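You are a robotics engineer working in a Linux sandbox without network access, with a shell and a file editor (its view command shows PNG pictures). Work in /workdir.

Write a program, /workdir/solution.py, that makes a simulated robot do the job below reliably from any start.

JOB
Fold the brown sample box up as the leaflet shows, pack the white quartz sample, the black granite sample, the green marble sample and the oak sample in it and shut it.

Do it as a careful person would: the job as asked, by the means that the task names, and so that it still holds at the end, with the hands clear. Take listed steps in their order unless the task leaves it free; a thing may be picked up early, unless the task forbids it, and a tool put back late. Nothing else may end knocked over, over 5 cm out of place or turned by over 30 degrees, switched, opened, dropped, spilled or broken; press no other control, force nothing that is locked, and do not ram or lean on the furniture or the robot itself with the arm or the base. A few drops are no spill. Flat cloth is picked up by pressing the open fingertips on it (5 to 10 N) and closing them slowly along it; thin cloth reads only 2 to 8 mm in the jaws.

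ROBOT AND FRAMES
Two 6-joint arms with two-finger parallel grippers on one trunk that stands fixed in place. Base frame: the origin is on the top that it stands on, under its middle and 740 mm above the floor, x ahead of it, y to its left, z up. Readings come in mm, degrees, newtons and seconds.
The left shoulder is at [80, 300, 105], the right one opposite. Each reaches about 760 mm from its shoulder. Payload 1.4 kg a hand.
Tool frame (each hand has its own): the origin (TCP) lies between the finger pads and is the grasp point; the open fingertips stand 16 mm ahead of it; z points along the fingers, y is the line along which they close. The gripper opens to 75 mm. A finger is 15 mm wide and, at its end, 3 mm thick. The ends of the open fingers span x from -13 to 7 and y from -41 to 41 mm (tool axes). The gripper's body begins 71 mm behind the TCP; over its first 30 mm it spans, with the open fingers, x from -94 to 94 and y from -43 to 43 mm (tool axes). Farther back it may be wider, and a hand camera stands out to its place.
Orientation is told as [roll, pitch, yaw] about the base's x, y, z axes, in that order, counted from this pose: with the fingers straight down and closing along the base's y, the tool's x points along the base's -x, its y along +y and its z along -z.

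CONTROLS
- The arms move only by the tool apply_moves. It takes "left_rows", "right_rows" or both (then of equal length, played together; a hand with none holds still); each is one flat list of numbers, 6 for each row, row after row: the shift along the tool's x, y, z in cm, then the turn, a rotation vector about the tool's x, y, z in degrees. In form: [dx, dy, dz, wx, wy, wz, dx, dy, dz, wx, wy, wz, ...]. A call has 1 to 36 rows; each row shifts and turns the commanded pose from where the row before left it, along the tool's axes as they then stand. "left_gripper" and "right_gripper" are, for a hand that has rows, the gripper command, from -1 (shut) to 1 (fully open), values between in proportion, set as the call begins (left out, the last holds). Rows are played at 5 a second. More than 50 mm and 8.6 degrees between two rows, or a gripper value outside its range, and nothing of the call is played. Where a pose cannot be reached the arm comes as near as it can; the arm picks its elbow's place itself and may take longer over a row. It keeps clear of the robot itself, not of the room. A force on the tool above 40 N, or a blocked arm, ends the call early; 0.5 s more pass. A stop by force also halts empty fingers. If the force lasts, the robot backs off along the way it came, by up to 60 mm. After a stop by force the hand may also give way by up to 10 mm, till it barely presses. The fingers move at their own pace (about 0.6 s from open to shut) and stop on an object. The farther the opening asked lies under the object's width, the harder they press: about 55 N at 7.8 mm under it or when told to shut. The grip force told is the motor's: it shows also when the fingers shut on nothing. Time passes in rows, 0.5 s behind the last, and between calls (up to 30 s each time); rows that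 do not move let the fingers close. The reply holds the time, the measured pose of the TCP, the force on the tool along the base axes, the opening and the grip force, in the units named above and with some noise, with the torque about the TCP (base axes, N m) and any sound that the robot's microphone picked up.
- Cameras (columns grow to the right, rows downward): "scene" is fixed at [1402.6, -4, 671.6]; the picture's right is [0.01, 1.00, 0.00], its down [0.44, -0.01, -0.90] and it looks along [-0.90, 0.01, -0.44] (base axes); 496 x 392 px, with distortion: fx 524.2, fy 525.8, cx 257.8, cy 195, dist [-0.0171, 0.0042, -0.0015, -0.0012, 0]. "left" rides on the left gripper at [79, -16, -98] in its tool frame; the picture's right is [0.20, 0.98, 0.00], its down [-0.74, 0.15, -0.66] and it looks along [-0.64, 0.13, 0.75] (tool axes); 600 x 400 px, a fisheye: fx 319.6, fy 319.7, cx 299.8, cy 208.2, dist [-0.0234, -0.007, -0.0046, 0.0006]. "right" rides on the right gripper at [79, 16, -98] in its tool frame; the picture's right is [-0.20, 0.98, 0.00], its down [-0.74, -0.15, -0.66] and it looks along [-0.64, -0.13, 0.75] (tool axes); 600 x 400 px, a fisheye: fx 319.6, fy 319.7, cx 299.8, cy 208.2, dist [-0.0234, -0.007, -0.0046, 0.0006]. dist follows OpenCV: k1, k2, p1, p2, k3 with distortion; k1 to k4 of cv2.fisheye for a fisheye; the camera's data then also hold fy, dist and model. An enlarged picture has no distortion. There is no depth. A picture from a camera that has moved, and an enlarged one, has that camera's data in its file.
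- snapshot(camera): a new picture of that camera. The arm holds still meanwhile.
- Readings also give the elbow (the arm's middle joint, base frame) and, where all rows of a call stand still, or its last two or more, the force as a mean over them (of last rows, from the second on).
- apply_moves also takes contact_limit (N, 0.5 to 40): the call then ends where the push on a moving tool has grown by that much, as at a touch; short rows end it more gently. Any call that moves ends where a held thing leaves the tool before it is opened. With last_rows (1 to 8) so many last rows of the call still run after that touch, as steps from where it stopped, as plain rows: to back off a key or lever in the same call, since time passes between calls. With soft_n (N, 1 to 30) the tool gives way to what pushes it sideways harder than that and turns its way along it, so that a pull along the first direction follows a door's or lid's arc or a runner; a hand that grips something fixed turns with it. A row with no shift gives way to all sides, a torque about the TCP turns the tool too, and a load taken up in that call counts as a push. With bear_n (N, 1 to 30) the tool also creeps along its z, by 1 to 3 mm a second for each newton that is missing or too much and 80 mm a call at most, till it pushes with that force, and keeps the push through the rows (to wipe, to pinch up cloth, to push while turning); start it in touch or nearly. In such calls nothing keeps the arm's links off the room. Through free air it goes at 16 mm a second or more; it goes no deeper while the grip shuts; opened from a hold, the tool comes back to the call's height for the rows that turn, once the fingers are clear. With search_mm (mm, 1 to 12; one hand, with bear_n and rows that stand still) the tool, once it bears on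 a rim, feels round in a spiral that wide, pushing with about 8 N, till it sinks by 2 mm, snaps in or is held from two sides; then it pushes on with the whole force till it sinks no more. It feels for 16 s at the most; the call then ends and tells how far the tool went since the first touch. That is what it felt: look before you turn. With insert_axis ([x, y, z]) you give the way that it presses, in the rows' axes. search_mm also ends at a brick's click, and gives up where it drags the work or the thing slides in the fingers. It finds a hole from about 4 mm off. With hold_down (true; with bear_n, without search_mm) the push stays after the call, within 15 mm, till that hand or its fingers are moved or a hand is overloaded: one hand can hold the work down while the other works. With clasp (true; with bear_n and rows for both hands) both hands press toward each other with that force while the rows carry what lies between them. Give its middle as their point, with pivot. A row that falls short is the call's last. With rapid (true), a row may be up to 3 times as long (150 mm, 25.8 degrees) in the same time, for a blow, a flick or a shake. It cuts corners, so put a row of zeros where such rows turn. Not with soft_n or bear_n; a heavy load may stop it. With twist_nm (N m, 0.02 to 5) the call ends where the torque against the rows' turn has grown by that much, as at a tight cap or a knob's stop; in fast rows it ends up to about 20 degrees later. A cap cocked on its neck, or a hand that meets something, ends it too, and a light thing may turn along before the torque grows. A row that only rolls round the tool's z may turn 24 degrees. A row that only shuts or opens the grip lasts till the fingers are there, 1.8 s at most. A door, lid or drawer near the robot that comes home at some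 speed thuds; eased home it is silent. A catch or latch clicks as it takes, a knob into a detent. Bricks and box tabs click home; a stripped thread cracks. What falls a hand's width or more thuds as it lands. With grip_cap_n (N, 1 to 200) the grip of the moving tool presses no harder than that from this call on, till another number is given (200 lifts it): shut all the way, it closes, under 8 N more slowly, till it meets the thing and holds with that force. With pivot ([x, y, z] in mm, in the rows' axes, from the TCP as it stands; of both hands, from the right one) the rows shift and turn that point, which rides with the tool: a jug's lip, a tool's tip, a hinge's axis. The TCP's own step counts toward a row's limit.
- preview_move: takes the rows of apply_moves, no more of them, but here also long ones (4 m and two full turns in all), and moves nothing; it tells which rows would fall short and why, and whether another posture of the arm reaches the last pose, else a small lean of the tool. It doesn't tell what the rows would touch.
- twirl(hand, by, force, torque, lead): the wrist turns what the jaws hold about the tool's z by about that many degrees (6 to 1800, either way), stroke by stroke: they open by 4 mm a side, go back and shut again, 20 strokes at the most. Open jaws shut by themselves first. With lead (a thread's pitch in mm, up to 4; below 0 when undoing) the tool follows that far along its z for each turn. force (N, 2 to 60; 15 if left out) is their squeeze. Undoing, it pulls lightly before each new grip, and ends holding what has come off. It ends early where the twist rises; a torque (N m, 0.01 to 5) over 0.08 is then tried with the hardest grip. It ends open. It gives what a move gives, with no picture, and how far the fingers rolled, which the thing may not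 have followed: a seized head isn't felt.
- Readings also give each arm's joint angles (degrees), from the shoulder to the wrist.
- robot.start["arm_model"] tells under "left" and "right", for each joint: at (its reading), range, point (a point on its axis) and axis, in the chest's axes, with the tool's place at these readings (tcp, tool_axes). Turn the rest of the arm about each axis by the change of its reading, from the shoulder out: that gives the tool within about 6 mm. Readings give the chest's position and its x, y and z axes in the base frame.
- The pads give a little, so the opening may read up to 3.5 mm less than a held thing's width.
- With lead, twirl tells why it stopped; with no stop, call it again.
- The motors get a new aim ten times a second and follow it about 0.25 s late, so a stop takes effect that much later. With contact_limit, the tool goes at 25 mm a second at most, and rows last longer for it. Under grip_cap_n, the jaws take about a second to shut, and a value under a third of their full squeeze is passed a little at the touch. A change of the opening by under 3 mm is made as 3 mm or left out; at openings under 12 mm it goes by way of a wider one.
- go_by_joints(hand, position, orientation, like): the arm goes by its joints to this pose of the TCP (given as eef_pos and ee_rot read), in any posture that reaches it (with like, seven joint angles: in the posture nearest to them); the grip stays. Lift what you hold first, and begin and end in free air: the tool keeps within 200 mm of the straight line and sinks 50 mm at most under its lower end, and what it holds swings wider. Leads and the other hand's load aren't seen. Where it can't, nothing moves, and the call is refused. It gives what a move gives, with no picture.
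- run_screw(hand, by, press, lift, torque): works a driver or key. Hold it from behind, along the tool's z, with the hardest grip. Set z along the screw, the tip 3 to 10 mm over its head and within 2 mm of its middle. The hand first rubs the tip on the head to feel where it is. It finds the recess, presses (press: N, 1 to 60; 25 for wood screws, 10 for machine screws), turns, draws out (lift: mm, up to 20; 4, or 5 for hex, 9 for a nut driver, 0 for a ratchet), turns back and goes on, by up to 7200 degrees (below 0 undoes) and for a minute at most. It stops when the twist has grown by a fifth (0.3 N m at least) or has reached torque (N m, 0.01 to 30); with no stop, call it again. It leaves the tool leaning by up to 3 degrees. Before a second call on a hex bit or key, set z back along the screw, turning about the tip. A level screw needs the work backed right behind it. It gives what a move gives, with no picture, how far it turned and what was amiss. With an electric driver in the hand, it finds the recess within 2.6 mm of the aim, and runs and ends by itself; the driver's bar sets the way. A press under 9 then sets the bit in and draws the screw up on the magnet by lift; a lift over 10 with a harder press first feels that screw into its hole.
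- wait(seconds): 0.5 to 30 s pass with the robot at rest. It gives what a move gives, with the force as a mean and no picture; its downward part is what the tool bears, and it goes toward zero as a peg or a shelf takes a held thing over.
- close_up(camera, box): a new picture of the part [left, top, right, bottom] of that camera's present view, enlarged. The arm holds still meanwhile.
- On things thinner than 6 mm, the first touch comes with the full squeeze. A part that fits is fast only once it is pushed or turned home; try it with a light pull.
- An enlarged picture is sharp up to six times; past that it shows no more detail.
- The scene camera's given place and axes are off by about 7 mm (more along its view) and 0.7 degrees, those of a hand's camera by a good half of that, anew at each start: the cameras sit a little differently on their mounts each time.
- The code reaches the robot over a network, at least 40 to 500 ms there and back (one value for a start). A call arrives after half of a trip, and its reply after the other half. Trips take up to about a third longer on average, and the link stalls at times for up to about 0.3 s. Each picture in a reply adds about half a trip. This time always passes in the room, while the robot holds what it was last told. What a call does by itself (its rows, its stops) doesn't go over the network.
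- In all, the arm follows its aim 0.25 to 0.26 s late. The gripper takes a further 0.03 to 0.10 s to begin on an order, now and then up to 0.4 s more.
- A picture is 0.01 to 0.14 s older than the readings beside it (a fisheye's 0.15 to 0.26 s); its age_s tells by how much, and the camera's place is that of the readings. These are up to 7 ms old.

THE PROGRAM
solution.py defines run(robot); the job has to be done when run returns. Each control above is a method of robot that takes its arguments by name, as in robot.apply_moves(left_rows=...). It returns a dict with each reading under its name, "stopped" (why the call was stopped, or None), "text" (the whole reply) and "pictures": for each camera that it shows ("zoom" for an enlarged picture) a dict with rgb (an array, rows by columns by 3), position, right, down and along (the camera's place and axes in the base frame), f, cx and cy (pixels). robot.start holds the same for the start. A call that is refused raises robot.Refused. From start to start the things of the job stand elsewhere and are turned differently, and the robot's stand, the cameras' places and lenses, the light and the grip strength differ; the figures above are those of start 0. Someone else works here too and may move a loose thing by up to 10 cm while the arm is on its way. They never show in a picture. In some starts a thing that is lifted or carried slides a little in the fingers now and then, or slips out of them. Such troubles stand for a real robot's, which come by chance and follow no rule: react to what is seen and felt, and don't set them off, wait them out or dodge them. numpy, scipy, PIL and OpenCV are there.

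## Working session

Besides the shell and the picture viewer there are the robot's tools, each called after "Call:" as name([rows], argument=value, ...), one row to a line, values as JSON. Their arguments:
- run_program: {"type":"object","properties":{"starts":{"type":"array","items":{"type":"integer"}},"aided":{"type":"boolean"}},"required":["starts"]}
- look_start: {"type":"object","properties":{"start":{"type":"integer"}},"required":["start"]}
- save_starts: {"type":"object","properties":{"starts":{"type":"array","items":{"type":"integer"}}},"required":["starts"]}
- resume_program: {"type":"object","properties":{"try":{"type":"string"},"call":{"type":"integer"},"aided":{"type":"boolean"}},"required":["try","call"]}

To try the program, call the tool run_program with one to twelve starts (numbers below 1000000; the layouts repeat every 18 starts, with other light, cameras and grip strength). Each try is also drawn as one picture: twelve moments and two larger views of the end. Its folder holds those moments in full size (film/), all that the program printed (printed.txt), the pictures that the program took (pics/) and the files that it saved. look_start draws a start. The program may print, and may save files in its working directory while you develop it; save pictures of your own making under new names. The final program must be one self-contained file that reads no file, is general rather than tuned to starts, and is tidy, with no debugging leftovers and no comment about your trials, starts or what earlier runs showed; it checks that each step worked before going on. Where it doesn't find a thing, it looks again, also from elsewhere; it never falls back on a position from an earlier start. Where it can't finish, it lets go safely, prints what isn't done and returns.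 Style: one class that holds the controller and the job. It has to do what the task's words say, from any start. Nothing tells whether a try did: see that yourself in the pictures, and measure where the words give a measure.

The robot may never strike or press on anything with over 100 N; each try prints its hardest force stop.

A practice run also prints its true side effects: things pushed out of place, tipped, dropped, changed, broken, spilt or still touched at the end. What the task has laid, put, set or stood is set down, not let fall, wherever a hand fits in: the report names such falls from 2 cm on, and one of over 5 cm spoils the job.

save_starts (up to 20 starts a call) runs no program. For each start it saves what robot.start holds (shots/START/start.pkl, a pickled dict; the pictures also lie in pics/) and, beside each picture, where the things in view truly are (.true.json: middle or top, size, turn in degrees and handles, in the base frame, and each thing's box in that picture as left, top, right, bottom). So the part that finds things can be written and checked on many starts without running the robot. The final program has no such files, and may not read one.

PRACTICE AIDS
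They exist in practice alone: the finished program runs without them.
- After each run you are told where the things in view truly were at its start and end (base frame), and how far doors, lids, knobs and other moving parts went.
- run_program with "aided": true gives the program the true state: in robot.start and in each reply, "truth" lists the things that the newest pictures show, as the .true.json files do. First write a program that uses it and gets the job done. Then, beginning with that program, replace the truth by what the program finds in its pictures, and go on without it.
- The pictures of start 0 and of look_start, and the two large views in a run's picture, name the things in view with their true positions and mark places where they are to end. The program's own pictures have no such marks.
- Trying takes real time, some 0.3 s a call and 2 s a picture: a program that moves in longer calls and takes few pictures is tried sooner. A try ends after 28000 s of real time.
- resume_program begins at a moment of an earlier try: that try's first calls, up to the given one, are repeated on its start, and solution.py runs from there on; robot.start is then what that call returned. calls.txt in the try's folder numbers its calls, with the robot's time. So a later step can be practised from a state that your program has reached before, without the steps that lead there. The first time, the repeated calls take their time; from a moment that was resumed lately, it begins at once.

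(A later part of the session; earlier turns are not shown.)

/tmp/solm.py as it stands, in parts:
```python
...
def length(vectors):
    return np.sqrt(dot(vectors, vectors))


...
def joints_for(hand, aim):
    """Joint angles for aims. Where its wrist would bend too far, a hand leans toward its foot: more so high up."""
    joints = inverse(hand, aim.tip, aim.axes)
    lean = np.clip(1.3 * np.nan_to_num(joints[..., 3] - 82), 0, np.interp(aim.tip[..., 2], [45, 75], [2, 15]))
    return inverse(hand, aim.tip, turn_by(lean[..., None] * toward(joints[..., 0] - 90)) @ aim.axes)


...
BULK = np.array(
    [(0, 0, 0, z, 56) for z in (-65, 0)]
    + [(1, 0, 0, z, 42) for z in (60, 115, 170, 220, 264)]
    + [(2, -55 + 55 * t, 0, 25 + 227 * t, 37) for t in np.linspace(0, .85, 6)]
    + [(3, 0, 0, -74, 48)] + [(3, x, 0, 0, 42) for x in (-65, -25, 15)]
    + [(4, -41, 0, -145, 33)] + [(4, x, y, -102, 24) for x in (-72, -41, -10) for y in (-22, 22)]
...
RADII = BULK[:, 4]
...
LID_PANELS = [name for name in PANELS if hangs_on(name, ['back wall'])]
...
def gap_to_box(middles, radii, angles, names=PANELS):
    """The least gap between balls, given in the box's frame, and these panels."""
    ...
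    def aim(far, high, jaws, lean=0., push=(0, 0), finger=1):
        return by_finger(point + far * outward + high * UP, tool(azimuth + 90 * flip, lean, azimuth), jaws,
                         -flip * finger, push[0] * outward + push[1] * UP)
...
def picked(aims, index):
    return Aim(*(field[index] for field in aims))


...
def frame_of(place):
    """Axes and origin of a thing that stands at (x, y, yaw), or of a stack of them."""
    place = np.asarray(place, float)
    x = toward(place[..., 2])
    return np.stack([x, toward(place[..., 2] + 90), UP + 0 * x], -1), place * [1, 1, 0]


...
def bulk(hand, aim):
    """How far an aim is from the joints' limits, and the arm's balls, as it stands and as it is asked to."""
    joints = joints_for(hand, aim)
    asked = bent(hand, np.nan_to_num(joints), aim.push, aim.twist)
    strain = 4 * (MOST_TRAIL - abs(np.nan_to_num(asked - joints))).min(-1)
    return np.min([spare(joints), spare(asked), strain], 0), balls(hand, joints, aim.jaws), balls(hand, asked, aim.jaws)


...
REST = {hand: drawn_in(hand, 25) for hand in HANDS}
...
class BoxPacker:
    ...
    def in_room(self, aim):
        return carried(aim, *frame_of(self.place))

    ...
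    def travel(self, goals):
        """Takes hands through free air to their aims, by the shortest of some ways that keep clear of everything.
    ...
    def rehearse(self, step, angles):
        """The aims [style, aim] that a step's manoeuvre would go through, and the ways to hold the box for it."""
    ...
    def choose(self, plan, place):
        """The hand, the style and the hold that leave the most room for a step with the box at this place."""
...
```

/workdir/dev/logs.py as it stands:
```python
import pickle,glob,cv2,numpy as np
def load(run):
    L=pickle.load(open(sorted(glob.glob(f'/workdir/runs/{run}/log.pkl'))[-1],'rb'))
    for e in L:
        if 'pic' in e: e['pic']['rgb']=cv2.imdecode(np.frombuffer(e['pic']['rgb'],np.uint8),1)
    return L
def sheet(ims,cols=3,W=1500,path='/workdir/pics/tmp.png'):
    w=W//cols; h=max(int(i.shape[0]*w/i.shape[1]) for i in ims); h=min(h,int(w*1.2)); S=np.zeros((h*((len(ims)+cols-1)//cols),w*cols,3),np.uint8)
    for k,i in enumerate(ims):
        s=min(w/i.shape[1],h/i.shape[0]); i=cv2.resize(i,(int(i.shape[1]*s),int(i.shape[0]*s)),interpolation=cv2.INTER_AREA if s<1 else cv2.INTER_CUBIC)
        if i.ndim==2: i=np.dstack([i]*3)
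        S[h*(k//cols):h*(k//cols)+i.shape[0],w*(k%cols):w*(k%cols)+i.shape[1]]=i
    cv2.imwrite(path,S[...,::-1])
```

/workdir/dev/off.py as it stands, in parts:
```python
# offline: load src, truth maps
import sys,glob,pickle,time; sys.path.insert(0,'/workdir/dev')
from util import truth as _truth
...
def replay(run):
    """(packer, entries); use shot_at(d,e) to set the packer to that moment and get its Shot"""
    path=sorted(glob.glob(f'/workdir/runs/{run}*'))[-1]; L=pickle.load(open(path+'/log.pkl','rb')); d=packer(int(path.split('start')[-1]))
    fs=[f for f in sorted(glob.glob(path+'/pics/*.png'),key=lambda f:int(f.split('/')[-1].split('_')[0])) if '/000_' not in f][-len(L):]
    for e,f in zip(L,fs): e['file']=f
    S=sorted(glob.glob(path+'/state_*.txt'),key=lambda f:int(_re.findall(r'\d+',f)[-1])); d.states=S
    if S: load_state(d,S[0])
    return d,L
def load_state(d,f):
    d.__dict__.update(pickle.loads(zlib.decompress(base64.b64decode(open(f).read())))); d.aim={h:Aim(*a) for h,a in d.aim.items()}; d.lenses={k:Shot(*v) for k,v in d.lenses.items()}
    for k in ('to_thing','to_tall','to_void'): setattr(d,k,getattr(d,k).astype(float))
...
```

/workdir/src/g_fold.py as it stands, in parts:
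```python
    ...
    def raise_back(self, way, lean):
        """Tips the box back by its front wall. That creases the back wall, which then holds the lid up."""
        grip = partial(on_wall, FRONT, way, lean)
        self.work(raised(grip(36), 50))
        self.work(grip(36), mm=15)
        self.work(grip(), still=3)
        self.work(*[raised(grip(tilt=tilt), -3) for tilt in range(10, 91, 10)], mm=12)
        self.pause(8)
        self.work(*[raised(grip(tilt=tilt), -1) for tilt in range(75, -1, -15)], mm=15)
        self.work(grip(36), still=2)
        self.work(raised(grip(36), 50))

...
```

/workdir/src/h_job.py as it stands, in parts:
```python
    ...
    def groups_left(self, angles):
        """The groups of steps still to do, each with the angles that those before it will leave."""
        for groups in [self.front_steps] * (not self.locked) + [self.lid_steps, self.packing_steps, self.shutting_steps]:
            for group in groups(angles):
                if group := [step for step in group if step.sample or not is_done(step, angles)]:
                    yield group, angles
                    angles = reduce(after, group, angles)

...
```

```bash
cd /workdir && cat > /tmp/b4.py <<'E'
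import sys; sys.path.insert(0,'/workdir/dev')
from off import *
d,L=replay('106_start75')
load_state(d,'/workdir/runs/106_start75/state_398.txt'); d.known_rooms={}; d.tries=Counter()
g=next(d.groups_left(d.angles))[0]
p=d.rehearse(g[0],d.angles); c=d.choose(p,d.place); print(p.step.words,c.hand,c.style,c.room)
hold=d.in_room(picked(c.hold,-1)); last=d.in_room(picked(c.aims,-1))
d.aim={'left':hold,'right':last}; d.holding=hold; d.worker='right'
def mv(ways,mm=30,still=0):
    for h,w in ways.items():
        for a in [d.aim[h]]+w[:5]:
            out=[]
            for k in (1,2):
                A=bulk('left',hold)[k]; B=bulk(h,a)[1]; D=length(A[:,None]-B[None])-RADII[:,None]-RADII; D[:2]=999; D[:,:2]=999
                i,j=np.unravel_index(D.argmin(),D.shape); out+=[D.min().round(),BULK[i],BULK[j]]
            print(a.tip,joints_for(h,a),*out)
d.move=mv; print('holder',hold.tip,joints_for('left',hold))
d.travel({'right':REST['right']._replace(jaws=0.)})
print('---85')
d,L=replay('106_start85')
load_state(d,'/workdir/runs/106_start85/state_529.txt'); d.known_rooms={}; d.tries=Counter()
g=next(d.groups_left(d.angles))[0]
p=d.rehearse(g[0],d.angles); c=d.choose(p,d.place); print(p.step.words,c.hand,c.style,c.room)
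axes,origin=frame_of(d.place); A=(bulk('left',d.in_room(picked(c.hold,-1)))[1]-origin)@axes
for lid in (0,10,20,25,30,40,48):
    G=np.array([gap_to_box(A[i:i+1],RADII[i:i+1],{**d.angles,'back wall':90,'lid':lid},LID_PANELS) for i in range(len(A))]); print(lid,G.min().round(),BULK[G.argmin()])
E
OMP_NUM_THREADS=1 python3 /tmp/b4.py
```

```text
set the right wing right (270, 15) 27.38110498968443
holder [316.8  -3.5   2. ] [-49.1  38.3  77.4  66.4 -11.8  54.7]
[176.5 -65.2  75. ] [ 74.3   6.  107.5  66.  -15.   -2.2] 44.0 [  2.  -36.3   0.  102.2  37. ] [  3. -65.   0.   0.  42.] 36.0 [  1.   0.   0. 264.  42.] [  3. -65.   0.   0.  42.]
[166.3 -57.1 114.7] [ 74.3   0.5 102.9  70.  -11.2  -1.6] 30.0 [  2.  -36.3   0.  102.2  37. ] [  3. -65.   0.   0.  42.] 27.0 [  2.  -45.6   0.   63.6  37. ] [  3. -65.   0.   0.  42.]
[155.7 -55.5 150.5] [74.3 -4.3 99.  73.5 -7.9 -1.1] 41.0 [  2.  -45.6   0.   63.6  37. ] [  3. -65.   0.   0.  42.] 42.0 [  2.  -45.6   0.   63.6  37. ] [  3. -65.   0.   0.  42.]
[141.5 -60.3 191.5] [74.3 -9.8 94.5 77.5 -4.1 -0.6] 75.0 [  2.  -26.9   0.  140.8  37. ] [   4.  -72.   22. -102.   24.] 75.0 [  2.  -36.3   0.  102.2  37. ] [   4.  -72.   22. -102.   24.]
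[127.4 -70.4 226.4] [ 74.3 -14.6  90.5  81.   -0.8  -0.1] 102.0 [  2.  -26.9   0.  140.8  37. ] [   4.  -72.   22. -102.   24.] 104.0 [  2.  -36.3   0.  102.2  37. ] [   4.  -72.   22. -102.   24.]
[146.4 -81.5 235. ] [ 68.4 -15.8  89.5  81.9   0.    0. ] 102.0 [  2.  -26.9   0.  140.8  37. ] [   4.  -72.   22. -102.   24.] 108.0 [  2.  -36.3   0.  102.2  37. ] [   4.  -72.   22. -102.   24.]
---85
fold the lid up right (180,) 9.942320521651318
0 51.0 [   4.   82.  -16. -116.   19.]
10 29.0 [   4.   82.  -16. -116.   19.]
20 0.0 [   4.   82.  -16. -116.   19.]
25 -13.0 [   4.   82.  -16. -116.   19.]
30 -13.0 [   4.   82.  -16. -116.   19.]
40 -0.0 [   4.   40.   -8. -110.   17.]
48 4.0 [   4.  -10.  -22. -102.   24.]
```

```bash
cd /workdir && grep -l "other arm" runs/*/printed.txt runs/*/log.txt 2>/dev/null | tr '\n' ' '; grep -l preview_move runs/*/solution.py dev/*.py | tr '\n' ' '; ls dev | tr '\n' ' '; f=$(grep -l preview_move runs/*/solution.py | tail -1); grep -n "preview_move" -B3 -A8 $f | head -50 | cut -c1-220; grep -h -o "would meet[^;]*" runs/*/printed.txt | sort | uniq -c
```

```text
runs/005_start6/printed.txt runs/021_start6/printed.txt runs/026_start6/printed.txt runs/039_start6/printed.txt runs/042_start6/printed.txt runs/043_start6/printed.txt runs/057_start6/printed.txt runs/061_start0/printed.txt runs/083_start43/log.txt runs/084_start46/log.txt runs/087_start46/log.txt runs/096_start37/log.txt runs/096_start40/log.txt runs/096_start45/log.txt runs/096_start46/log.txt runs/101_start4/log.txt runs/103_start10/log.txt runs/104_start8/log.txt runs/106_start75/log.txt runs/004_start1/solution.py runs/043_start6/solution.py runs/044_start6/solution.py runs/084_start46/solution.py runs/085_start46/solution.py runs/086_start46/solution.py dev/e21.py dev/e46.py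 dev/e47.py arm.py arm_009_start1.pkl arm_009_start11.pkl blank.py cal.py dims.py e1.py e10.py e11.py e12.py e13.py e14.py e15.py e16.py e17.py e18.py e19.py e2.py e20.py e21.py e22.py e23.py e24.py e25.py e26.py e27.py e28.py e29.py e3.py e30.py e31.py e32.py e33.py e34.py e35.py e36.py e37.py e38.py e39.py e4.py e40.py e41.py e42.py e43.py e44.py e45.py e46.py e47.py e48.py e49.py e5.py e50.py e51.py e52.py e53.py e54.py e6.py e7.py e8.py e9.py ed.py fake.py fing.py kin.py last.sh lib.py logs.py map0.pkl map1.pkl map10.pkl map11.pkl map12.pkl map13.pkl map14.pkl map15.pkl map16.pkl map17.pkl map2.pkl map3.pkl map4.pkl map5.pkl map6.pkl map7.pkl map8.pkl map9.pkl mk.sh mock.py mockall.sh mosaic.py msum.py off.py p1.py p2.py p3.py p4.py p5.py probe.pkl probe2.pkl res.sh s1.py sheet.py sum.py t_arm.py t_arm2.py t_chain.py t_col.py t_col0.py t_col1.py t_col2.py t_feas.py t_feas2.py t_first.py t_fit.py t_g.py t_k.py t_map.py t_tip.py t_tip2.py t_v.py t_w.py t_w2.py t_why.py top.py util.py vis.py xp.py y.py z.py zm.py 2029-            if g[0]<45 or g.min()>-25 or gap_to_robot(b).min()<40: continue
2030-            q0=inverse(h,*d.sent[h]); qs=np.array([q0+t*(q[0]-q0) for t in np.linspace(0,1,9)])
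2031-            if gap_between_arms(balls(h,qs,jaws),L[None]).min()<40: continue
2032:            try: r=robot.preview_move(right_rows=rows_for(d.sent[h],[forward(h,x) for x in qs[2:7:2]]+[(t,axes) for t in tips]))
2033-            except robot.Refused as e: continue
2034-            data.append((jaws,lq,tips,axes,r['text'])); n+=1
2035-            if n>=14: break
2036-    pickle.dump(data,open('arms.pkl','wb'))
     12 would meet the other arm
      6 would meet the robot's body
```

```bash
cd /workdir && cat dev/e47.py | cut -c1-200; ls runs/08[456]*/*.pkl; cat dev/t_col2.py | cut -c1-200 | head -50; grep -h "other arm" runs/09*/log.txt runs/10[0-3]*/log.txt | cut -c1-200 | head -14
```

```text
def rows_for(start,poses):
    tip,axes=start; rows=[]
    for t,a in poses:
        rows+=[*((t-a@TIP-tip+axes@TIP)@axes/10),*turn_of(axes.T@a)]; tip,axes=t,a
    return np.round(rows,4).tolist()
def run(robot):
    d=Z(robot); rng=np.random.default_rng(1); data=[]
    for h in HANDS: d.resync(h)
    d.move({h:[drawn_in(h,0)] for h in HANDS}); d.go_to({})
    d.move({'left':[REST['left']._replace(jaws=0.)]},still=4)
    done=0
    while done<24:
        a=Aim(np.array([rng.uniform(230,400),rng.uniform(-120,120),75.]),tool(rng.uniform(-180,180),rng.choice([12,26,38]),rng.uniform(0,360)),0.)
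        q=joints_for('left',a)
        if spare(q)<8 or gap_to_robot(balls('left',q,0.))<50: continue
        jaws=[0.,40.][done%2]
        try: d.go_to({'left':a,'right':REST['right']._replace(jaws=jaws,tip=REST['right'].tip+done%2*UP)})
        except RuntimeError: continue
        d.call('wait',seconds=.5)
        done+=1; lq=inverse('left',*d.read('left')); L=balls('left',lq,0.); n=0; h='right'
        for _ in range(3000):
            axes=tool(rng.uniform(-180,180),rng.choice([0,0,12,26]),rng.uniform(0,360))
            end=a.tip+rng.normal(0,1,3)*[40,40,10]; way=toward(rng.uniform(-200,20)); tips=end+way*np.arange(30)[::-1,None]*7
            q=inverse(h,tips,np.array([axes]*30))
            if spare(q).min()<3: continue
            b=balls(h,q,jaws); g=gap_between_arms(b,L[None])
            if g[0]<45 or g.min()>-25 or gap_to_robot(b).min()<40: continue
            q0=inverse(h,*d.sent[h]); qs=np.array([q0+t*(q[0]-q0) for t in np.linspace(0,1,9)])
            if gap_between_arms(balls(h,qs,jaws),L[None]).min()<40: continue
            try: r=robot.preview_move(right_rows=rows_for(d.sent[h],[forward(h,x) for x in qs[2:7:2]]+[(t,axes) for t in tips]))
            except robot.Refused as e: continue
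            data.append((jaws,lq,tips,axes,r['text'])); n+=1
            if n>=14: break
    pickle.dump(data,open('arms.pkl','wb'))
runs/085_start46/arms.pkl
runs/085_start46/body.pkl
runs/086_start46/arms.pkl
exec(open('t_col0.py').read())
N={}; exec(open('../src/a_geometry.py').read(),N)
for h in HANDS:
    T=np.array([s[3][h][0] for s in S]); A=np.array([s[3][h][1] for s in S]); q=N['inverse'](h,T,A); q0=np.array([inverse(h,*s[3][h]) for s in S]); print(abs(q-q0).max(), abs(N['forward'](h,q)[0]-T).m
    N[h]=N['balls'](h,q,OP*2)
g=N['gap_between'](N['left'],N['RADII'],N['right'],N['RADII']); gs=np.minimum(N['gap_to_robot'](N['left']),N['gap_to_robot'](N['right']))
arm=np.array(['other arm' in s[1] for s in S])
print(np.percentile(g[hit&arm&(OP==0)],[0,5,25,50,75,95,100])); print(np.percentile(gs[hit&~arm],[0,5,25,50,75,95,100]))
[117 270s] STOPPED stopped in row 4 (left hand): the force on the tool passed its limit at 40 N (the readings are from after the stop) (forearm on the other arm); the commanded pose is now the measure
[117 270s] ['right hand out of reach, approached as far as the arm can: row 4 (row 4: the arm would meet the other arm; short by 4.0 mm and 1.0 degrees)']
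[117 270s] ERR stopped in row 4 (left hand): the force on the tool passed its limit at 40 N (the readings are from after the stop) (forearm on the other arm); the commanded pose is now the measured on
[121 275s] ['left hand out of reach, approached as far as the arm can: row 1 (row 1: the arm would meet the other arm; short by 12.0 mm and 0.0 degrees)']
[181 416s] STOPPED stopped in row 17 (left hand): the force on the tool passed its limit at 40 N (the readings are from after the stop) (forearm on the other arm); the commanded pose is now the measur
[181 416s] ERR stopped in row 17 (left hand): the force on the tool passed its limit at 40 N (the readings are from after the stop) (forearm on the other arm); the commanded pose is now the measured o
[184 421s] ['left hand out of reach, approached as far as the arm can: row 1 (row 1: the arm would meet the other arm; short by 10.0 mm and 0.0 degrees)']
[88 190s] STOPPED stopped in row 24 (right hand): the arm was blocked (forearm on the other arm); the commanded pose is now the measured one
[88 190s] ['left hand out of reach, approached as far as the arm can: row 23 (row 23: the arm would meet the other arm; short by 7.0 mm and 1.0 degrees)']
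[88 190s] ERR stopped in row 24 (right hand): the arm was blocked (forearm on the other arm); the commanded pose is now the measured one
[91 194s] ['right hand out of reach, approached as far as the arm can: row 4 (row 4: the arm would meet the other arm; short by 9.0 mm and 2.0 degrees)']
[34 100s] ['left hand out of reach, approached as far as the arm can: row 30 (row 30: the arm would meet the other arm; short by 16.0 mm and 2.0 degrees)']
[37 104s] ['right hand out of reach, approached as far as the arm can: row 5 (row 5: the arm would meet the other arm; short by 10.0 mm and 1.0 degrees)']
[38 106s] STOPPED stopped in row 1 (left hand): the arm was blocked (arm near the other arm); the commanded pose is now the measured one
```

```bash
cd /workdir; wc -l src/*; cat dev/mk.sh; cat src/h_job.py
```

```text
   212 src/a_geometry.py
   298 src/b_box.py
   191 src/c_pictures.py
   122 src/d_motion.py
   348 src/e_see.py
   249 src/f_plan.py
   325 src/g_fold.py
   245 src/h_job.py
  1990 total
#!/bin/bash
cd /workdir/dev; cat ../src/[a-x]_*.py "$@" > ../solution.py; python3 -m py_compile ../solution.py

    # -------------------------------------------------------------------------------- the steps

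    def front_steps(self, angles):
        """Like the other lists of steps, this gives them in groups. Within a group their order is free."""
        flips, on_floor = either_hand((1, -1)), partial(presses, [(0, 25)], 12)
        beside = {sign: partial(presses, [(-25 * sign, 0)], 12) for sign in NAME}
        yield [Step(f'fold the {name} side up', partial(self.fold_side, sign), either_hand((1, -1), (0, -45, 45)),
                    partial(presses, [(-25 * sign, y) for y in (0, -40, 40)], 12), {f'{name} side': (83, 69)})
               for sign, name in NAME.items() if max(angles[f'{name} {which} ear'] for which in END.values()) < 25]
        yield [Step(f'fold the {name} {which} ear in', partial(self.fold_ear, sign, end), either_hand(),
                    partial(presses, [(-35 * sign, -20 * end)] + [(0, 200)] * (end > 0), 12),
                    {f'{name} {which} ear': (88, 72) if end < 0 else (93, 84)})
               for (sign, name), (end, which) in product(NAME.items(), END.items())]
        if angles['front wall'] < 22:
            yield [Step('crease the wall top', self.crease_top, flips, on_floor, {'wall top': (62, 35)})]
            yield [Step('fold the front wall up', self.raise_front, flips, partial(presses, [(0, 5)], 12),
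                        {'front wall': (45, 22), 'wall top': (50, 0), 'left side': (83, 0), 'right side': (83, 0)})]
        yield [Step(words, partial(self.nudge_side, sign), flips, beside[sign], {f'{name} side': (83, 75)}) for sign, name in NAME.items()
               if self.tries[words := f'set the {name} side upright'] <= self.tries['lock the front wall']]
        yield [Step('lock the front wall', self.lock_front, flips, on_floor,
                    {name: (angle, 999 if hangs_on(name, ['front wall']) else None) for name, angle in LOCKED.items()})]

    def lid_steps(self, angles):
        on_floor = partial(presses, [(0, -40), (0, -5)], 12)
        wings = [Step(f'bend the {name} wing', partial(self.roll_wing, sign), either_hand((0, 15, 30)), on_floor,
                      {f'{name} lid wing': (70, 55), 'back wall': (38, 0)}) for sign, name in NAME.items()]
        flap = Step('bend the flap', self.roll_flap, either_hand((1, -1), (0, 20)), on_floor, {'lid flap': (58, 40), 'back wall': (22, -9)})
        if not all(is_done(step, angles) for step in wings + [flap]):
            yield [Step('fold the back wall up', self.raise_back, either_hand((1, -1), (20, 35, 50)), None, {'back wall': (38, 25)})]
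        yield wings
        yield [flap]
        yield [Step(f'set the {name} wing', partial(self.press_wing, sign), either_hand((0, 90, 180, 270), (0, 15, 25)),
                    lambda angles, sign=sign: presses([(-40 * sign, 112)], 12, {**angles, **LAID_OUT}),
                    {f'{name} lid wing': (98, 88), 'back wall': (15, -9)}, held=LAID_OUT) for sign, name in NAME.items()]

    def grip_on(self, name, hand, lean):
        """The best grip on a sample with this hand, for putting it down at this lean, and the room that it has."""
        x, y, yaw = self.samples[name]
        turns = list(product((0, 12), yaw + np.arange(0, 360, 90)))
        grips = [Aim(np.array([x, y, TRAY_FLOOR + GRIP_HEIGHT]), tool(turn, lean + more, turn + 180), 62.) for more, turn in turns]
        rooms = self.room_of(hand, stacked([stacked([raised(grip, 40), raised(grip, 70)]) for grip in grips]), ZERO)[0]
        reach, middles, _ = bulk(hand, stacked(grips))
        others = np.array([(*place[:2], TRAY_FLOOR) for other, place in self.sample_places().items() if other != name] + [999 * UP])
        gaps = np.minimum(gap_between(middles, RADII, others, np.full(len(others), 26)), clear_of_box(self.in_box(stacked(grips)), self.angles))
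        rooms = np.min([rooms, 3 * reach, gap_to_robot(middles), 2 * gaps + 5], 0)
        best = np.argmax(rooms.clip(max=ENOUGH) + rooms / 10 - np.array(turns)[:, 0] / 2)
        return rooms[best], grips[best]

    def packing_steps(self, angles):
        for name in [name for name in SLOTS if name not in self.packed]:
            styles, rooms = {}, {(hand, lean): self.grip_on(name, hand, lean)[0] for hand, lean in product(HANDS, PICK_LEANS)}
            for (hand, lean), room in rooms.items():
                if room > np.clip(max(rooms.values()) - 5, -15, LEAST):
                    for heading in (0, 90, 180, 270):
                        if clear_of_box(Aim(np.array([*SLOTS[name], CARD + GRIP_HEIGHT]), tool(heading, lean, heading + 180), 54.), angles) > 1:
                            styles.setdefault(hand, []).append((heading, lean))
            if not styles:
                raise RuntimeError(f'no hand reaches the {name} sample')
            yield [Step(f'pack the {name} sample', partial(self.put_in, SLOTS[name]), styles, None, {}, name)]

    def shutting_steps(self, angles):
        on_front = presses([(0, 3.5 - HALF)], 8, {**angles, 'back wall': 90, 'lid': 48}, WALL + 2)
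        yield [Step('fold the lid up', self.fold_lid, either_hand((0, 180)), lambda _: on_front, {'back wall': (42, 25), 'lid': (18, 8)})]
        styles = [(heading, to, 90 + to) for heading in range(0, 360, 45) for to in (-60, -90, -120)]
        ajar = {**angles, **AJAR, 'lid flap': 100}
        step = Step('shut the lid', self.shut_lid, {'left': styles}, lid_lifts,
                    {'back wall': (90, 80), 'lid': (88, 80), 'lid flap': (90, None)}, held=AJAR)
        gaps = clear_of_box(self.rehearse(step, ajar).aims['left'], ajar)[:, 3]
        yield [step._replace(styles=dict.fromkeys(HANDS, [style for style, gap in zip(styles, gaps) if gap > 0]))]
        yield [Step('press the lid home', self.press_lid, either_hand((1, -1)), None, {'lid': (90, 88)})]

    def groups_left(self, angles):
        """The groups of steps still to do, each with the angles that those before it will leave."""
        for groups in [self.front_steps] * (not self.locked) + [self.lid_steps, self.packing_steps, self.shutting_steps]:
            for group in groups(angles):
                if group := [step for step in group if step.sample or not is_done(step, angles)]:
                    yield group, angles
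                    angles = reduce(after, group, angles)

    def plans_left(self, first):
        """The plans of the next few steps after this one."""
        steps = ((step, reduce(after, group[:index], angles)) for group, angles in self.groups_left(after(self.angles, first))
                 for index, step in enumerate(group) if step.words != first.words)
        return [self.rehearse(step, angles) for step, angles in islice(steps, 8)]

    # -------------------------------------------------------------------------------- the job

    def get_ready(self):
        """Draws the hands in, and finds the box, the samples and what else is on the table."""
        self.lenses = self.lenses or {camera: self.shot_of(camera, picture) for camera, picture in self.reading['pictures'].items()}
        for hand in HANDS:
            self.resync(hand)
        self.move({hand: [drawn_in(hand, SIDE[hand] * azimuth_of(self.aim[hand].tip - FOOT[hand]))] for hand in HANDS})
        shots = [self.lenses[hand] for hand in HANDS] + self.survey()
        self.map_table(shots)
        self.find_box(shots)
        self.map_table(shots + self.find_samples(list(SLOTS), self.tray_middle()))

    def make_room(self, group):
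        """Slides the box to where the hands can do one of these steps, unless they can where it is. Gives that step's plan."""
        plans, goal = [self.rehearse(step, self.angles) for step in group], None
        for _ in range(8):
            rooms = [self.room_for(plan, self.place) for plan in plans]
            room, plan = max(rooms), plans[np.argmax(rooms)]
            arrived = goal is not None and apart(goal, self.place) < 25
            if room >= FAIR and (goal is None or not self.handles()) or room > 0 and arrived:
                return plan
            places, costs, first_leg = self.routes()
            if goal is None or arrived:
                new = apart(places, self.place) >= 30 * arrived
                chains = [[plan] + self.plans_left(plan.step) * bool(self.handles()) for plan in plans]
                goal = max((self.find_place(chain, places[new], costs[new]) for chain in chains), key=lambda found: found[1])[0]
                if room > 0 and (goal is None or max(self.room_for(plan, goal) for plan in plans) < room + 3):
                    return plan
                if goal is None:
                    raise RuntimeError('there is no room for it')
            self.carry_out(self.moving_plan(first_leg(goal)))
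            self.inspect([])
        raise RuntimeError('the box does not get to its place')

    def box_has_stayed(self, *cameras):
        place = self.place
        self.track([self.snap(camera) for camera in cameras])
        return apart(self.place, place) < 15

    def fetch(self, name, hand, lean):
        """Picks a sample up, after a look at it from just above."""
        for _ in range(3):
            grip = self.grip_on(name, hand, lean)[1]
            self.go_to({hand: raised(grip, 70)})
            blocks = self.blocks_in(self.snap(hand), grip.tip, 24)
            if not blocks or blocks[0].merit < 5 or not looks_like(blocks[0].shares, name, self.packed):
                self.find_samples([name for name in SLOTS if name not in self.packed], grip.tip)
                raise RuntimeError(f'the {name} sample is not where it was')
            self.samples[name] = blocks[0].place
            grip, hover = self.grip_on(name, hand, lean)[1], grip
            if length(grip.tip - hover.tip) < 10 and length(turn_of(grip.axes.T @ hover.axes)) < 20:
                break
        self.move({hand: [raised(grip, 30), raised(grip, 10), grip]}, mm=15)
        self.move({hand: [grip._replace(jaws=0.)]}, still=4)
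        if not self.has_sample():
            raise RuntimeError(f'the {name} sample is not in the hand')
        self.carrying = name, grip
        self.move({hand: [raised(grip, 62)._replace(jaws=0.)]}, mm=20)

    def put_back(self):
        """After a mishap with a sample: sets it down where it came from, or finds it if it has slipped out."""
        name, grip = self.carrying
        if self.has_sample():
            self.go_to({self.worker: raised(grip, 62)._replace(jaws=0.)})
            self.set_down(self.in_box(grip))
        else:
            self.carrying = None
            self.find_samples([name], self.pose(self.worker)[0])

    def carry_out(self, plan):
        """Does a step with the hands that have the most room for it. They look before they touch the box."""
        choice = self.choose(plan, self.place)
        if not choice.hand:
            raise RuntimeError(f'there is no room to {plan.step.words}')
        self.worker, self.level, helper = choice.hand, 0., OTHER[choice.hand]
        if plan.step.sample:
            self.fetch(plan.step.sample, self.worker, choice.style[1])
        if choice.hold:
            hold = [picked(choice.hold, index) for index in range(len(choice.hold.tip))]
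            self.go_to({helper: self.in_room(hold[0])})
            if not self.box_has_stayed('scene', helper):
                raise RuntimeError('the box has been moved')
            self.move({helper: [self.in_room(aim) for aim in hold[1:]]}, mm=20)
            self.holding, self.angles = self.aim[helper], {**self.angles, **plan.step.held}
            self.doubt_angles(plan.step.held, 3)
        self.go_to({self.worker: self.in_room(picked(choice.aims, 0))})
        if not self.box_has_stayed(*['scene'] * (not self.holding), self.worker):
            raise RuntimeError('the box has been moved')
        plan.step.script(*choice.style)
        if plan.step.sample:
            self.packed.append(plan.step.sample)
            del self.samples[plan.step.sample]
        self.resync(self.worker)
        if self.holding:
            self.travel({self.worker: REST[self.worker]._replace(jaws=self.aim[self.worker].jaws)})
            hold, self.holding = self.holding, None
            self.move({helper: [raised(hold, 0), raised(hold, 80 - hold.tip[2])]})
        self.resync(helper)

    def back_off(self):
        """After a mishap: eases the hands, frees them from the card and takes them up."""
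        self.holding, self.squeeze = None, FULL_GRIP
        for hand in sorted(HANDS, key=lambda hand: hand != self.worker):
            aim = Aim(*self.pose(hand), self.aim[hand].jaws if self.carrying else max(self.aim[hand].jaws, 24))
            with suppress(RuntimeError):
                if aim.tip[2] < 150:
                    self.move({hand: [aim]}, still=2)
                    self.move({hand: [raised(drawn_back(aim, 25), 10), raised(drawn_back(aim, 40), max(20, 65 - aim.tip[2]))]}, mm=15)
            self.resync(hand)
        if self.carrying:
            self.put_back()

    def insist(self, look):
        """Gives a look several tries."""
        for _ in range(2):
            try:
                return look()
            except RuntimeError as trouble:
                print(f'Trying to look: {trouble}.')
                self.back_off()
        return look()

    def attempt(self, group):
        """Does one step of a group and measures what has come of it."""
        step, creases = group[0], []
        try:
            plan = self.make_room(group)
            step = plan.step
            creases = [name for name, (_, least) in step.result.items() if least is not None]
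            self.carry_out(plan)
            self.angles = after(self.angles, step)
        except RuntimeError as trouble:
            print(f'Trying to {step.words}: {trouble}.')
            self.back_off()
        self.tries[step.words] += 1
        known = LOCKED if self.locked else {}
        self.angles = {**self.angles, **known}
        self.insist(partial(self.inspect, [name for name in creases if name not in known]))

    def run(self):
        words = 'find the box and the samples'
        try:
            self.insist(self.get_ready)
            while group := next(self.groups_left(self.angles), [None])[0]:
                words = max((step.words for step in group), key=self.tries.__getitem__)
                if self.tries[words] >= MOST_TRIES:
                    raise RuntimeError('it has not worked in several tries')
                self.attempt(group)
        except (RuntimeError, self.robot.Refused) as trouble:
            print(f'Not done: could not {words} or go on from there, since {trouble}.')
            with suppress(RuntimeError):
                self.back_off()
        with suppress(RuntimeError):
            self.go_to({})


def run(robot):
    BoxPacker(robot).run()
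```

```bash
cd /workdir; cat src/f_plan.py
```

```text
    # -------------------------------------------------------------------------------- finding room

    def in_room(self, aim):
        return carried(aim, *frame_of(self.place))

    def in_box(self, aim):
        axes, origin = frame_of(self.place)
        return carried(aim, axes.T, -origin @ axes)

    def gap_to_things(self, middles):
        """An arm's least gap to the robot and to what stands on the table, but for the box."""
        tips = middles[..., FIRST_FINGER:FIRST_FINGER + 2, :]
        gaps = [gap_to_robot(middles), gap_to_table(middles), np.where(tips[..., 2] < 16, looked_up(self.to_void, tips), 999).min(-1)]
        for field, height in ((self.to_thing, LOW_THINGS), (self.to_tall, TALL_THINGS)):
            aside, above = looked_up(field, middles[..., 2:, :]), middles[..., 2:, 2] - height
            gaps.append((np.hypot(aside.clip(0), above.clip(0)) + np.maximum(aside, above).clip(max=0) - RADII[2:]).min(-1))
        return np.min(gaps, 0)

    def gap_to_all(self, middles):
        axes, origin = frame_of(self.place)
        return np.minimum(self.gap_to_things(middles), gap_to_box((middles[..., 2:, :] - origin) @ axes, RADII[2:], self.angles))

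    def gap_round_box(self, places, angles, creases=(), slid=True):
        """The box's least gap, at each of these places, to things and to the table's edge; and that to the robot's mounts
        of the card that stands up or hangs on these creases. Unless the box is slid there, only the latter card counts."""
        flat, points = card_points(angles)
        axes, origin = frame_of(places)
        placed = origin[:, None] + points @ np.swapaxes(axes, 1, 2)
        moving, borne = np.array([hangs_on(name, creases) for name in POINT_OWNERS]), length(flat[:, :2] - [0, 10]) < 120
        things = np.where(points[:, 2] < LOW_THINGS + 20, looked_up(self.to_thing, placed), looked_up(self.to_tall, placed))
        high = placed[:, moving | slid & (points[:, 2] > 5), None, :2]
        return np.min([things[:, moving | slid].min(1, initial=999), looked_up(self.to_void, placed[:, borne]).min(1),
                       (length(high - MOUNTS[:, :2]) - MOUNTS[:, 2]).min((1, 2), initial=999)], 0)

    def ways_to(self, hand, goal):
        """Joint paths [way, step, joint] from a hand's aim to a goal, what each costs, and the arm's balls."""
        first, last, rest = (joints_for(hand, aim) for aim in (self.aim[hand], goal, REST[hand]))
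        middle, swing = (first + last) / 2, np.arange(6) == 0
        paths, costs = [], []
        for via, rise in product((middle, np.where(swing, first, last), np.where(swing, last, first), rest), (0, 7, 15, 26, 40)):
            lift = np.array([0, -rise, 0, 0, 0, 0])
            corners = np.array([first, first + lift, via + lift, last + lift, last])
            covered = np.r_[0, np.cumsum(length(np.diff(corners, axis=0)) + 1e-3)]
            paths.append(np.stack([np.interp(np.linspace(0, covered[-1], 121), covered, joint) for joint in corners.T], 1))
            costs.append(covered[-1] / 50)
        paths = np.array(paths)
        middles = balls(hand, paths[:, ::4], max(self.jaws(hand), goal.jaws))
        before_foot = dot(middles[:, :, FIRST_HAND - 1] - FOOT[hand], toward(paths[:, ::4, 0]))
        gaps = np.minimum(self.gap_to_all(middles), before_foot - 20)
        tips = middles[:, :, FIRST_FINGER]
        wanted = np.min([gaps[:, end] + length(tips - tips[:, end]) / 5 for end in ([0], [-1])], 0).clip(max=22)
        return paths, np.array(costs) + (wanted - gaps).max(1).clip(0), middles

    def travel(self, goals):
        """Takes hands through free air to their aims, by the shortest of some ways that keep clear of everything.
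        Tells whether there was one."""
        options, goals = {}, {hand: goal for hand, goal in goals.items() if length(goal.tip - self.aim[hand].tip) > .1}
        if not goals:
            return True
        for hand in HANDS:
            if hand in goals:
                options[hand] = self.ways_to(hand, goals[hand])
            else:
                options[hand] = None, np.zeros(2), np.array(bulk(hand, self.aim[hand])[1:])[:, None]
        (_, left_costs, left), (_, right_costs, right) = options.values()
        gaps = np.array([gap_between_arms(way, right) for way in left])
        if len(goals) == 1:
            gaps[:] = gaps.min(int('left' in goals), keepdims=True)
        gone = np.arange(gaps.shape[-1])
        wanted = np.minimum(gaps[0, 0, 0] + gone, gaps[0, 0, -1] + gone[::-1]).clip(max=20) - 1
        costs = left_costs[:, None] + right_costs + 4 * (wanted - gaps).max(-1).clip(0)
        if not costs.min() < 45:
            return False
        chosen = dict(zip(HANDS, np.unravel_index(costs.argmin(), costs.shape)))
        poses = {hand: forward(hand, options[hand][0][chosen[hand]]) for hand in goals}
        rows = np.max([np.maximum(length(np.diff(tips, axis=0)) / 42, length(turn_of(np.swapaxes(axes[1:], 1, 2) @ axes[:-1])) / 7)
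                       for tips, axes in poses.values()], 0).cumsum()
        picks = np.searchsorted(rows, np.linspace(0, rows[-1], 2 + int(rows[-1]))[1:-1]).tolist() + [119]
        self.move({hand: [Aim(tips[k + 1], axes[k + 1], goals[hand].jaws) for k in picks[:-1]] + [goals[hand]]
                   for hand, (tips, axes) in poses.items()}, mm=50, still=2)
        return True

    def go_to(self, goals):
        """Takes hands to their aims. One that has none, and does not hold the box, goes to its rest."""
        rests = {hand: REST[hand]._replace(jaws=self.aim[hand].jaws) for hand in HANDS if not self.holding or hand == self.worker}
        if not self.travel({**rests, **goals}):
            for hand in 2 * list(rests):
                self.travel({hand: rests[hand]})
            if not self.travel(goals):
                raise RuntimeError('there is no free way for the hands')

    def rehearse(self, step, angles):
        """The aims [style, aim] that a step's manoeuvre would go through, and the ways to hold the box for it."""
        present, self.angles, aims = self.angles, angles, {}
        for hand, styles in step.styles.items():
            ways = []
            for style in styles:
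                self.rehearsal = []
                step.script(*style)
                ways.append(stacked(self.rehearsal))
            aims[hand] = stacked(ways)
        self.angles, self.rehearsal = present, None
        return Plan(step, angles, aims, step.holds and step.holds(angles))

    def room_of(self, hand, ways, place):
        """The room that a hand has along each of these ways in the box's frame, and its balls as asked for."""
        ways = carried(ways, *frame_of(place))
        room = 3 * spare(joints_for(hand, ways)).min(-1)
        near = np.flatnonzero(room > -15)
        reach, standing, asked = bulk(hand, picked(ways, near))
        room[near] = np.min([3 * reach, self.gap_to_things(standing), gap_to_robot(asked, 10)], 0).min(-1, initial=AMPLE)
        return room, dict(zip(near, np.stack([standing, asked], 1)))

    def choose(self, plan, place):
        """The hand, the style and the hold that leave the most room for a step with the box at this place."""
        best = Choice(-15., None, None, None, None)
        for hand, aims in plan.aims.items():
            rooms, bulks = self.room_of(hand, aims, place)
            if plan.holds and rooms.max() > best.room:
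                hardest = length(aims.push[0, :, :2]).argmax()
                holds = bearing(plan.holds, aims.push[0, hardest])
                hold_rooms, hold_bulks = self.room_of(OTHER[hand], holds, place)
            for style in np.argsort(-rooms)[:3]:
                room, hold = rooms[style], None
                if plan.holds and room > best.room:
                    twists = abs(np.cross(aims.tip[style, hardest] - holds.tip[:, -1], aims.push[style, hardest])[:, 2])
                    in_line = np.where(twists < twists.min() + 225, hold_rooms, -99)
                    good = np.flatnonzero(in_line > max(best.room, min(room, in_line.max()) - 20))
                    if not len(good):
                        continue
                    held = np.array([hold_bulks[index][:, -1:] for index in good])
                    close = np.argsort(length(bulks[style][1, :, FIRST_HAND] - held[:, 1, 0, FIRST_HAND].mean(0)))[:12:2]
                    gaps = np.minimum(gap_between_arms(bulks[style][:, close], held).min((1, 2)), hold_rooms[good])
                    pick = np.argmax(gaps.clip(max=ENOUGH + 6) + gaps / 10 - twists[good] / 25)
                    hold = good[pick]
                    room = min(room, gaps[pick], gap_between_arms(bulks[style][:, None], hold_bulks[hold][:, -1:]).min())
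                if room > best.room:
                    best = Choice(room, hand, plan.step.styles[hand][style], picked(aims, style), plan.holds and picked(plan.holds, hold))
        return best

    def room_for(self, plan, place):
        return min(self.choose(plan, place).room, self.gap_round_box(place[None], plan.angles, plan.step.result, slid=False)[0])

    def reach_at(self, places, plan, moments=6):
        """A quick upper bound of the room that a step has at each of these places."""
        axes, origin = frame_of(places[:, None])
        best = np.full(len(places), -99.)
        for hand, aims in plan.aims.items():
            for style in range(len(aims.tip)):
                rooms = np.full(len(places), AMPLE)
                for moment in np.linspace(0, aims.tip.shape[1] - 1, moments).astype(int):
                    left = rooms > best.clip(0)
                    aim = carried(picked(aims, (style, moment)), axes[left, 0], origin[left, 0])
                    rooms[left] = np.minimum(rooms[left], 3 * spare(joints_for(hand, aim)))
                best = np.maximum(best, np.where(rooms > 0, rooms, -99))
        return best

    def handles(self):
        """The walls by which the box can be taken."""
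        return [90 - 90 * sign for sign, name in NAME.items() if self.angles[f'{name} side'] > 55] + [FRONT] * self.locked

    def moving_plan(self, way):
        if self.handles():
            script, styles = self.carry, [(wall, along, lean) for wall, along in product(self.handles(), (1, -1))
                                          for lean in ((0, 20, 35, 50) if wall == FRONT else (0, 12, 25))
                                          if clear_of_box(on_wall(wall, along, lean, 32), self.angles, LID_PANELS) > 5]
        else:
            script, styles = self.drag, list(product((0, 170), range(0, 360, 45), (90, -90)))
        return self.rehearse(Step('move the box', partial(script, way), dict.fromkeys(HANDS, styles), None, {}), self.angles)

    def grip_rooms(self, places, wanted, here):
        """The room [grip, x, y, yaw] that each grip for moving the box has at the wanted places."""
        plan, rooms = self.moving_plan(np.array([self.place, self.place])), []
        for hand, aims in plan.aims.items():
            for index, style in enumerate(plan.step.styles[hand]):
                room = np.full(wanted.shape, np.nan)
                room = self.known_rooms.setdefault((hand, style), room) if self.handles() else room
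                room[here] = np.nan
                new = wanted & np.isnan(room)
                ways = carried(picked(aims, (index, [0, 1, aims.tip.shape[1] // 2])), *frame_of(places[new][:, None]))
                room[new] = self.room_of(hand, ways._replace(jaws=ways.jaws + 0 * ways.tip[..., 0]), ZERO)[0]
                rooms.append(np.where(wanted, room, -99))
                room[here] = np.nan
        return np.array(rooms)

    def routes(self):
        """The places that the box can be slid to, what the way to each costs, and a function that tells that way as far
        as its first grip lasts. Flat card cannot be turned."""
        places = PLACES.copy() if self.handles() else PLACES[:, :, :1] * [1, 1, 0] + self.place[2] * UP
        here = np.unravel_index(apart(places, self.place).argmin(), places.shape[:3])
        places[here], listed = self.place, places.reshape(-1, 3)
        gaps = self.gap_round_box(listed, self.angles).reshape(places.shape[:3])
        gaps[here] = BERTH
        rooms = self.grip_rooms(places, gaps > -12, here)
        usable = rooms > -3
        usable[(slice(None), *here)] = rooms[(slice(None), *here)] > -15
        spots = np.r_[np.arange(len(listed)), np.flatnonzero(usable) % len(listed)]
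        nodes, tolls = np.full(usable.shape, -1), (1 + ((ENOUGH - rooms).clip(0) / 4) ** 2 + ((BERTH - gaps).clip(0) / 5) ** 2)[usable]
        nodes[usable] = held = np.arange(len(listed), len(spots))
        edges = [(spots[held], held, REGRIP + tolls), (held, spots[held], tolls)]
        for stride in product((-1, 0, 1), repeat=3):
            beside = np.roll(nodes, stride, (1, 2, 3))[usable]
            far = apart(listed[spots[beside]], listed[spots[held]]) / 20
            near = (beside >= 0) & (far > 0) & (far < 5) & (places.shape[2] > 1 or not stride[2])
            edges.append((held[near], beside[near], (far * tolls)[near]))
        starts, ends, weights = map(np.concatenate, zip(*edges))
        start = np.ravel_multi_index(here, gaps.shape)
        costs, before = csgraph.dijkstra(csr_matrix((weights, (starts, ends)), (len(spots),) * 2), indices=start, return_predecessors=True)
        reached = np.flatnonzero(np.isfinite(costs[:len(listed)]))

        def first_leg(goal):
            node, leg = reached[apart(listed[reached], goal).argmin()], []
            while node != start:
                leg, node = [listed[spots[node]]] + leg if node >= len(listed) else [], before[node]
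            return np.array(leg or [self.place, goal])

        return listed[reached], costs[reached], first_leg

    def find_place(self, plans, places, costs):
        """The place that serves the first of these steps and as many of those after it as can be, and its merit."""
        bounds, shortlists = AMPLE, []
        for plan in plans:
            bounds = np.minimum(bounds, self.gap_round_box(places, plan.angles, plan.step.result))
            places, costs, bounds = places[bounds > 0], costs[bounds > 0], bounds[bounds > 0]
            bounds = np.minimum(bounds, self.reach_at(places, plan))
            places, costs, bounds = places[bounds > 0], costs[bounds > 0], bounds[bounds > 0]
            if not len(places):
                break
            shortlists.append((places, bounds, 2 * len(shortlists) - costs / (10 if self.handles() else 3)))
        best, found = -99, None
        for count, (places, bounds, merits) in reversed(list(enumerate(shortlists, 1))):
            order, hopes = list(plans[:count]), bounds.clip(max=ENOUGH + 4) + merits
            for _ in range(150 if count > 1 else 400):
                hopes[bounds.clip(max=ENOUGH) + merits < best + .5] = -99
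                index = hopes.argmax()
                if hopes[index] <= -99:
                    break
                room, least = min(bounds[index], ENOUGH), max(best - merits[index], LEAST)
                for turn, plan in enumerate(order):
                    room = min(room, self.choose(plan, places[index]).room)
                    if room <= least:
                        order.insert(0, order.pop(turn))
                        break
                else:
                    best, found = room + merits[index], places[index]
                hopes -= (ENOUGH - room) / 2 * np.exp(-(apart(places, places[index]) / 50) ** 2)
                hopes[index] = -99
        return found, best
```

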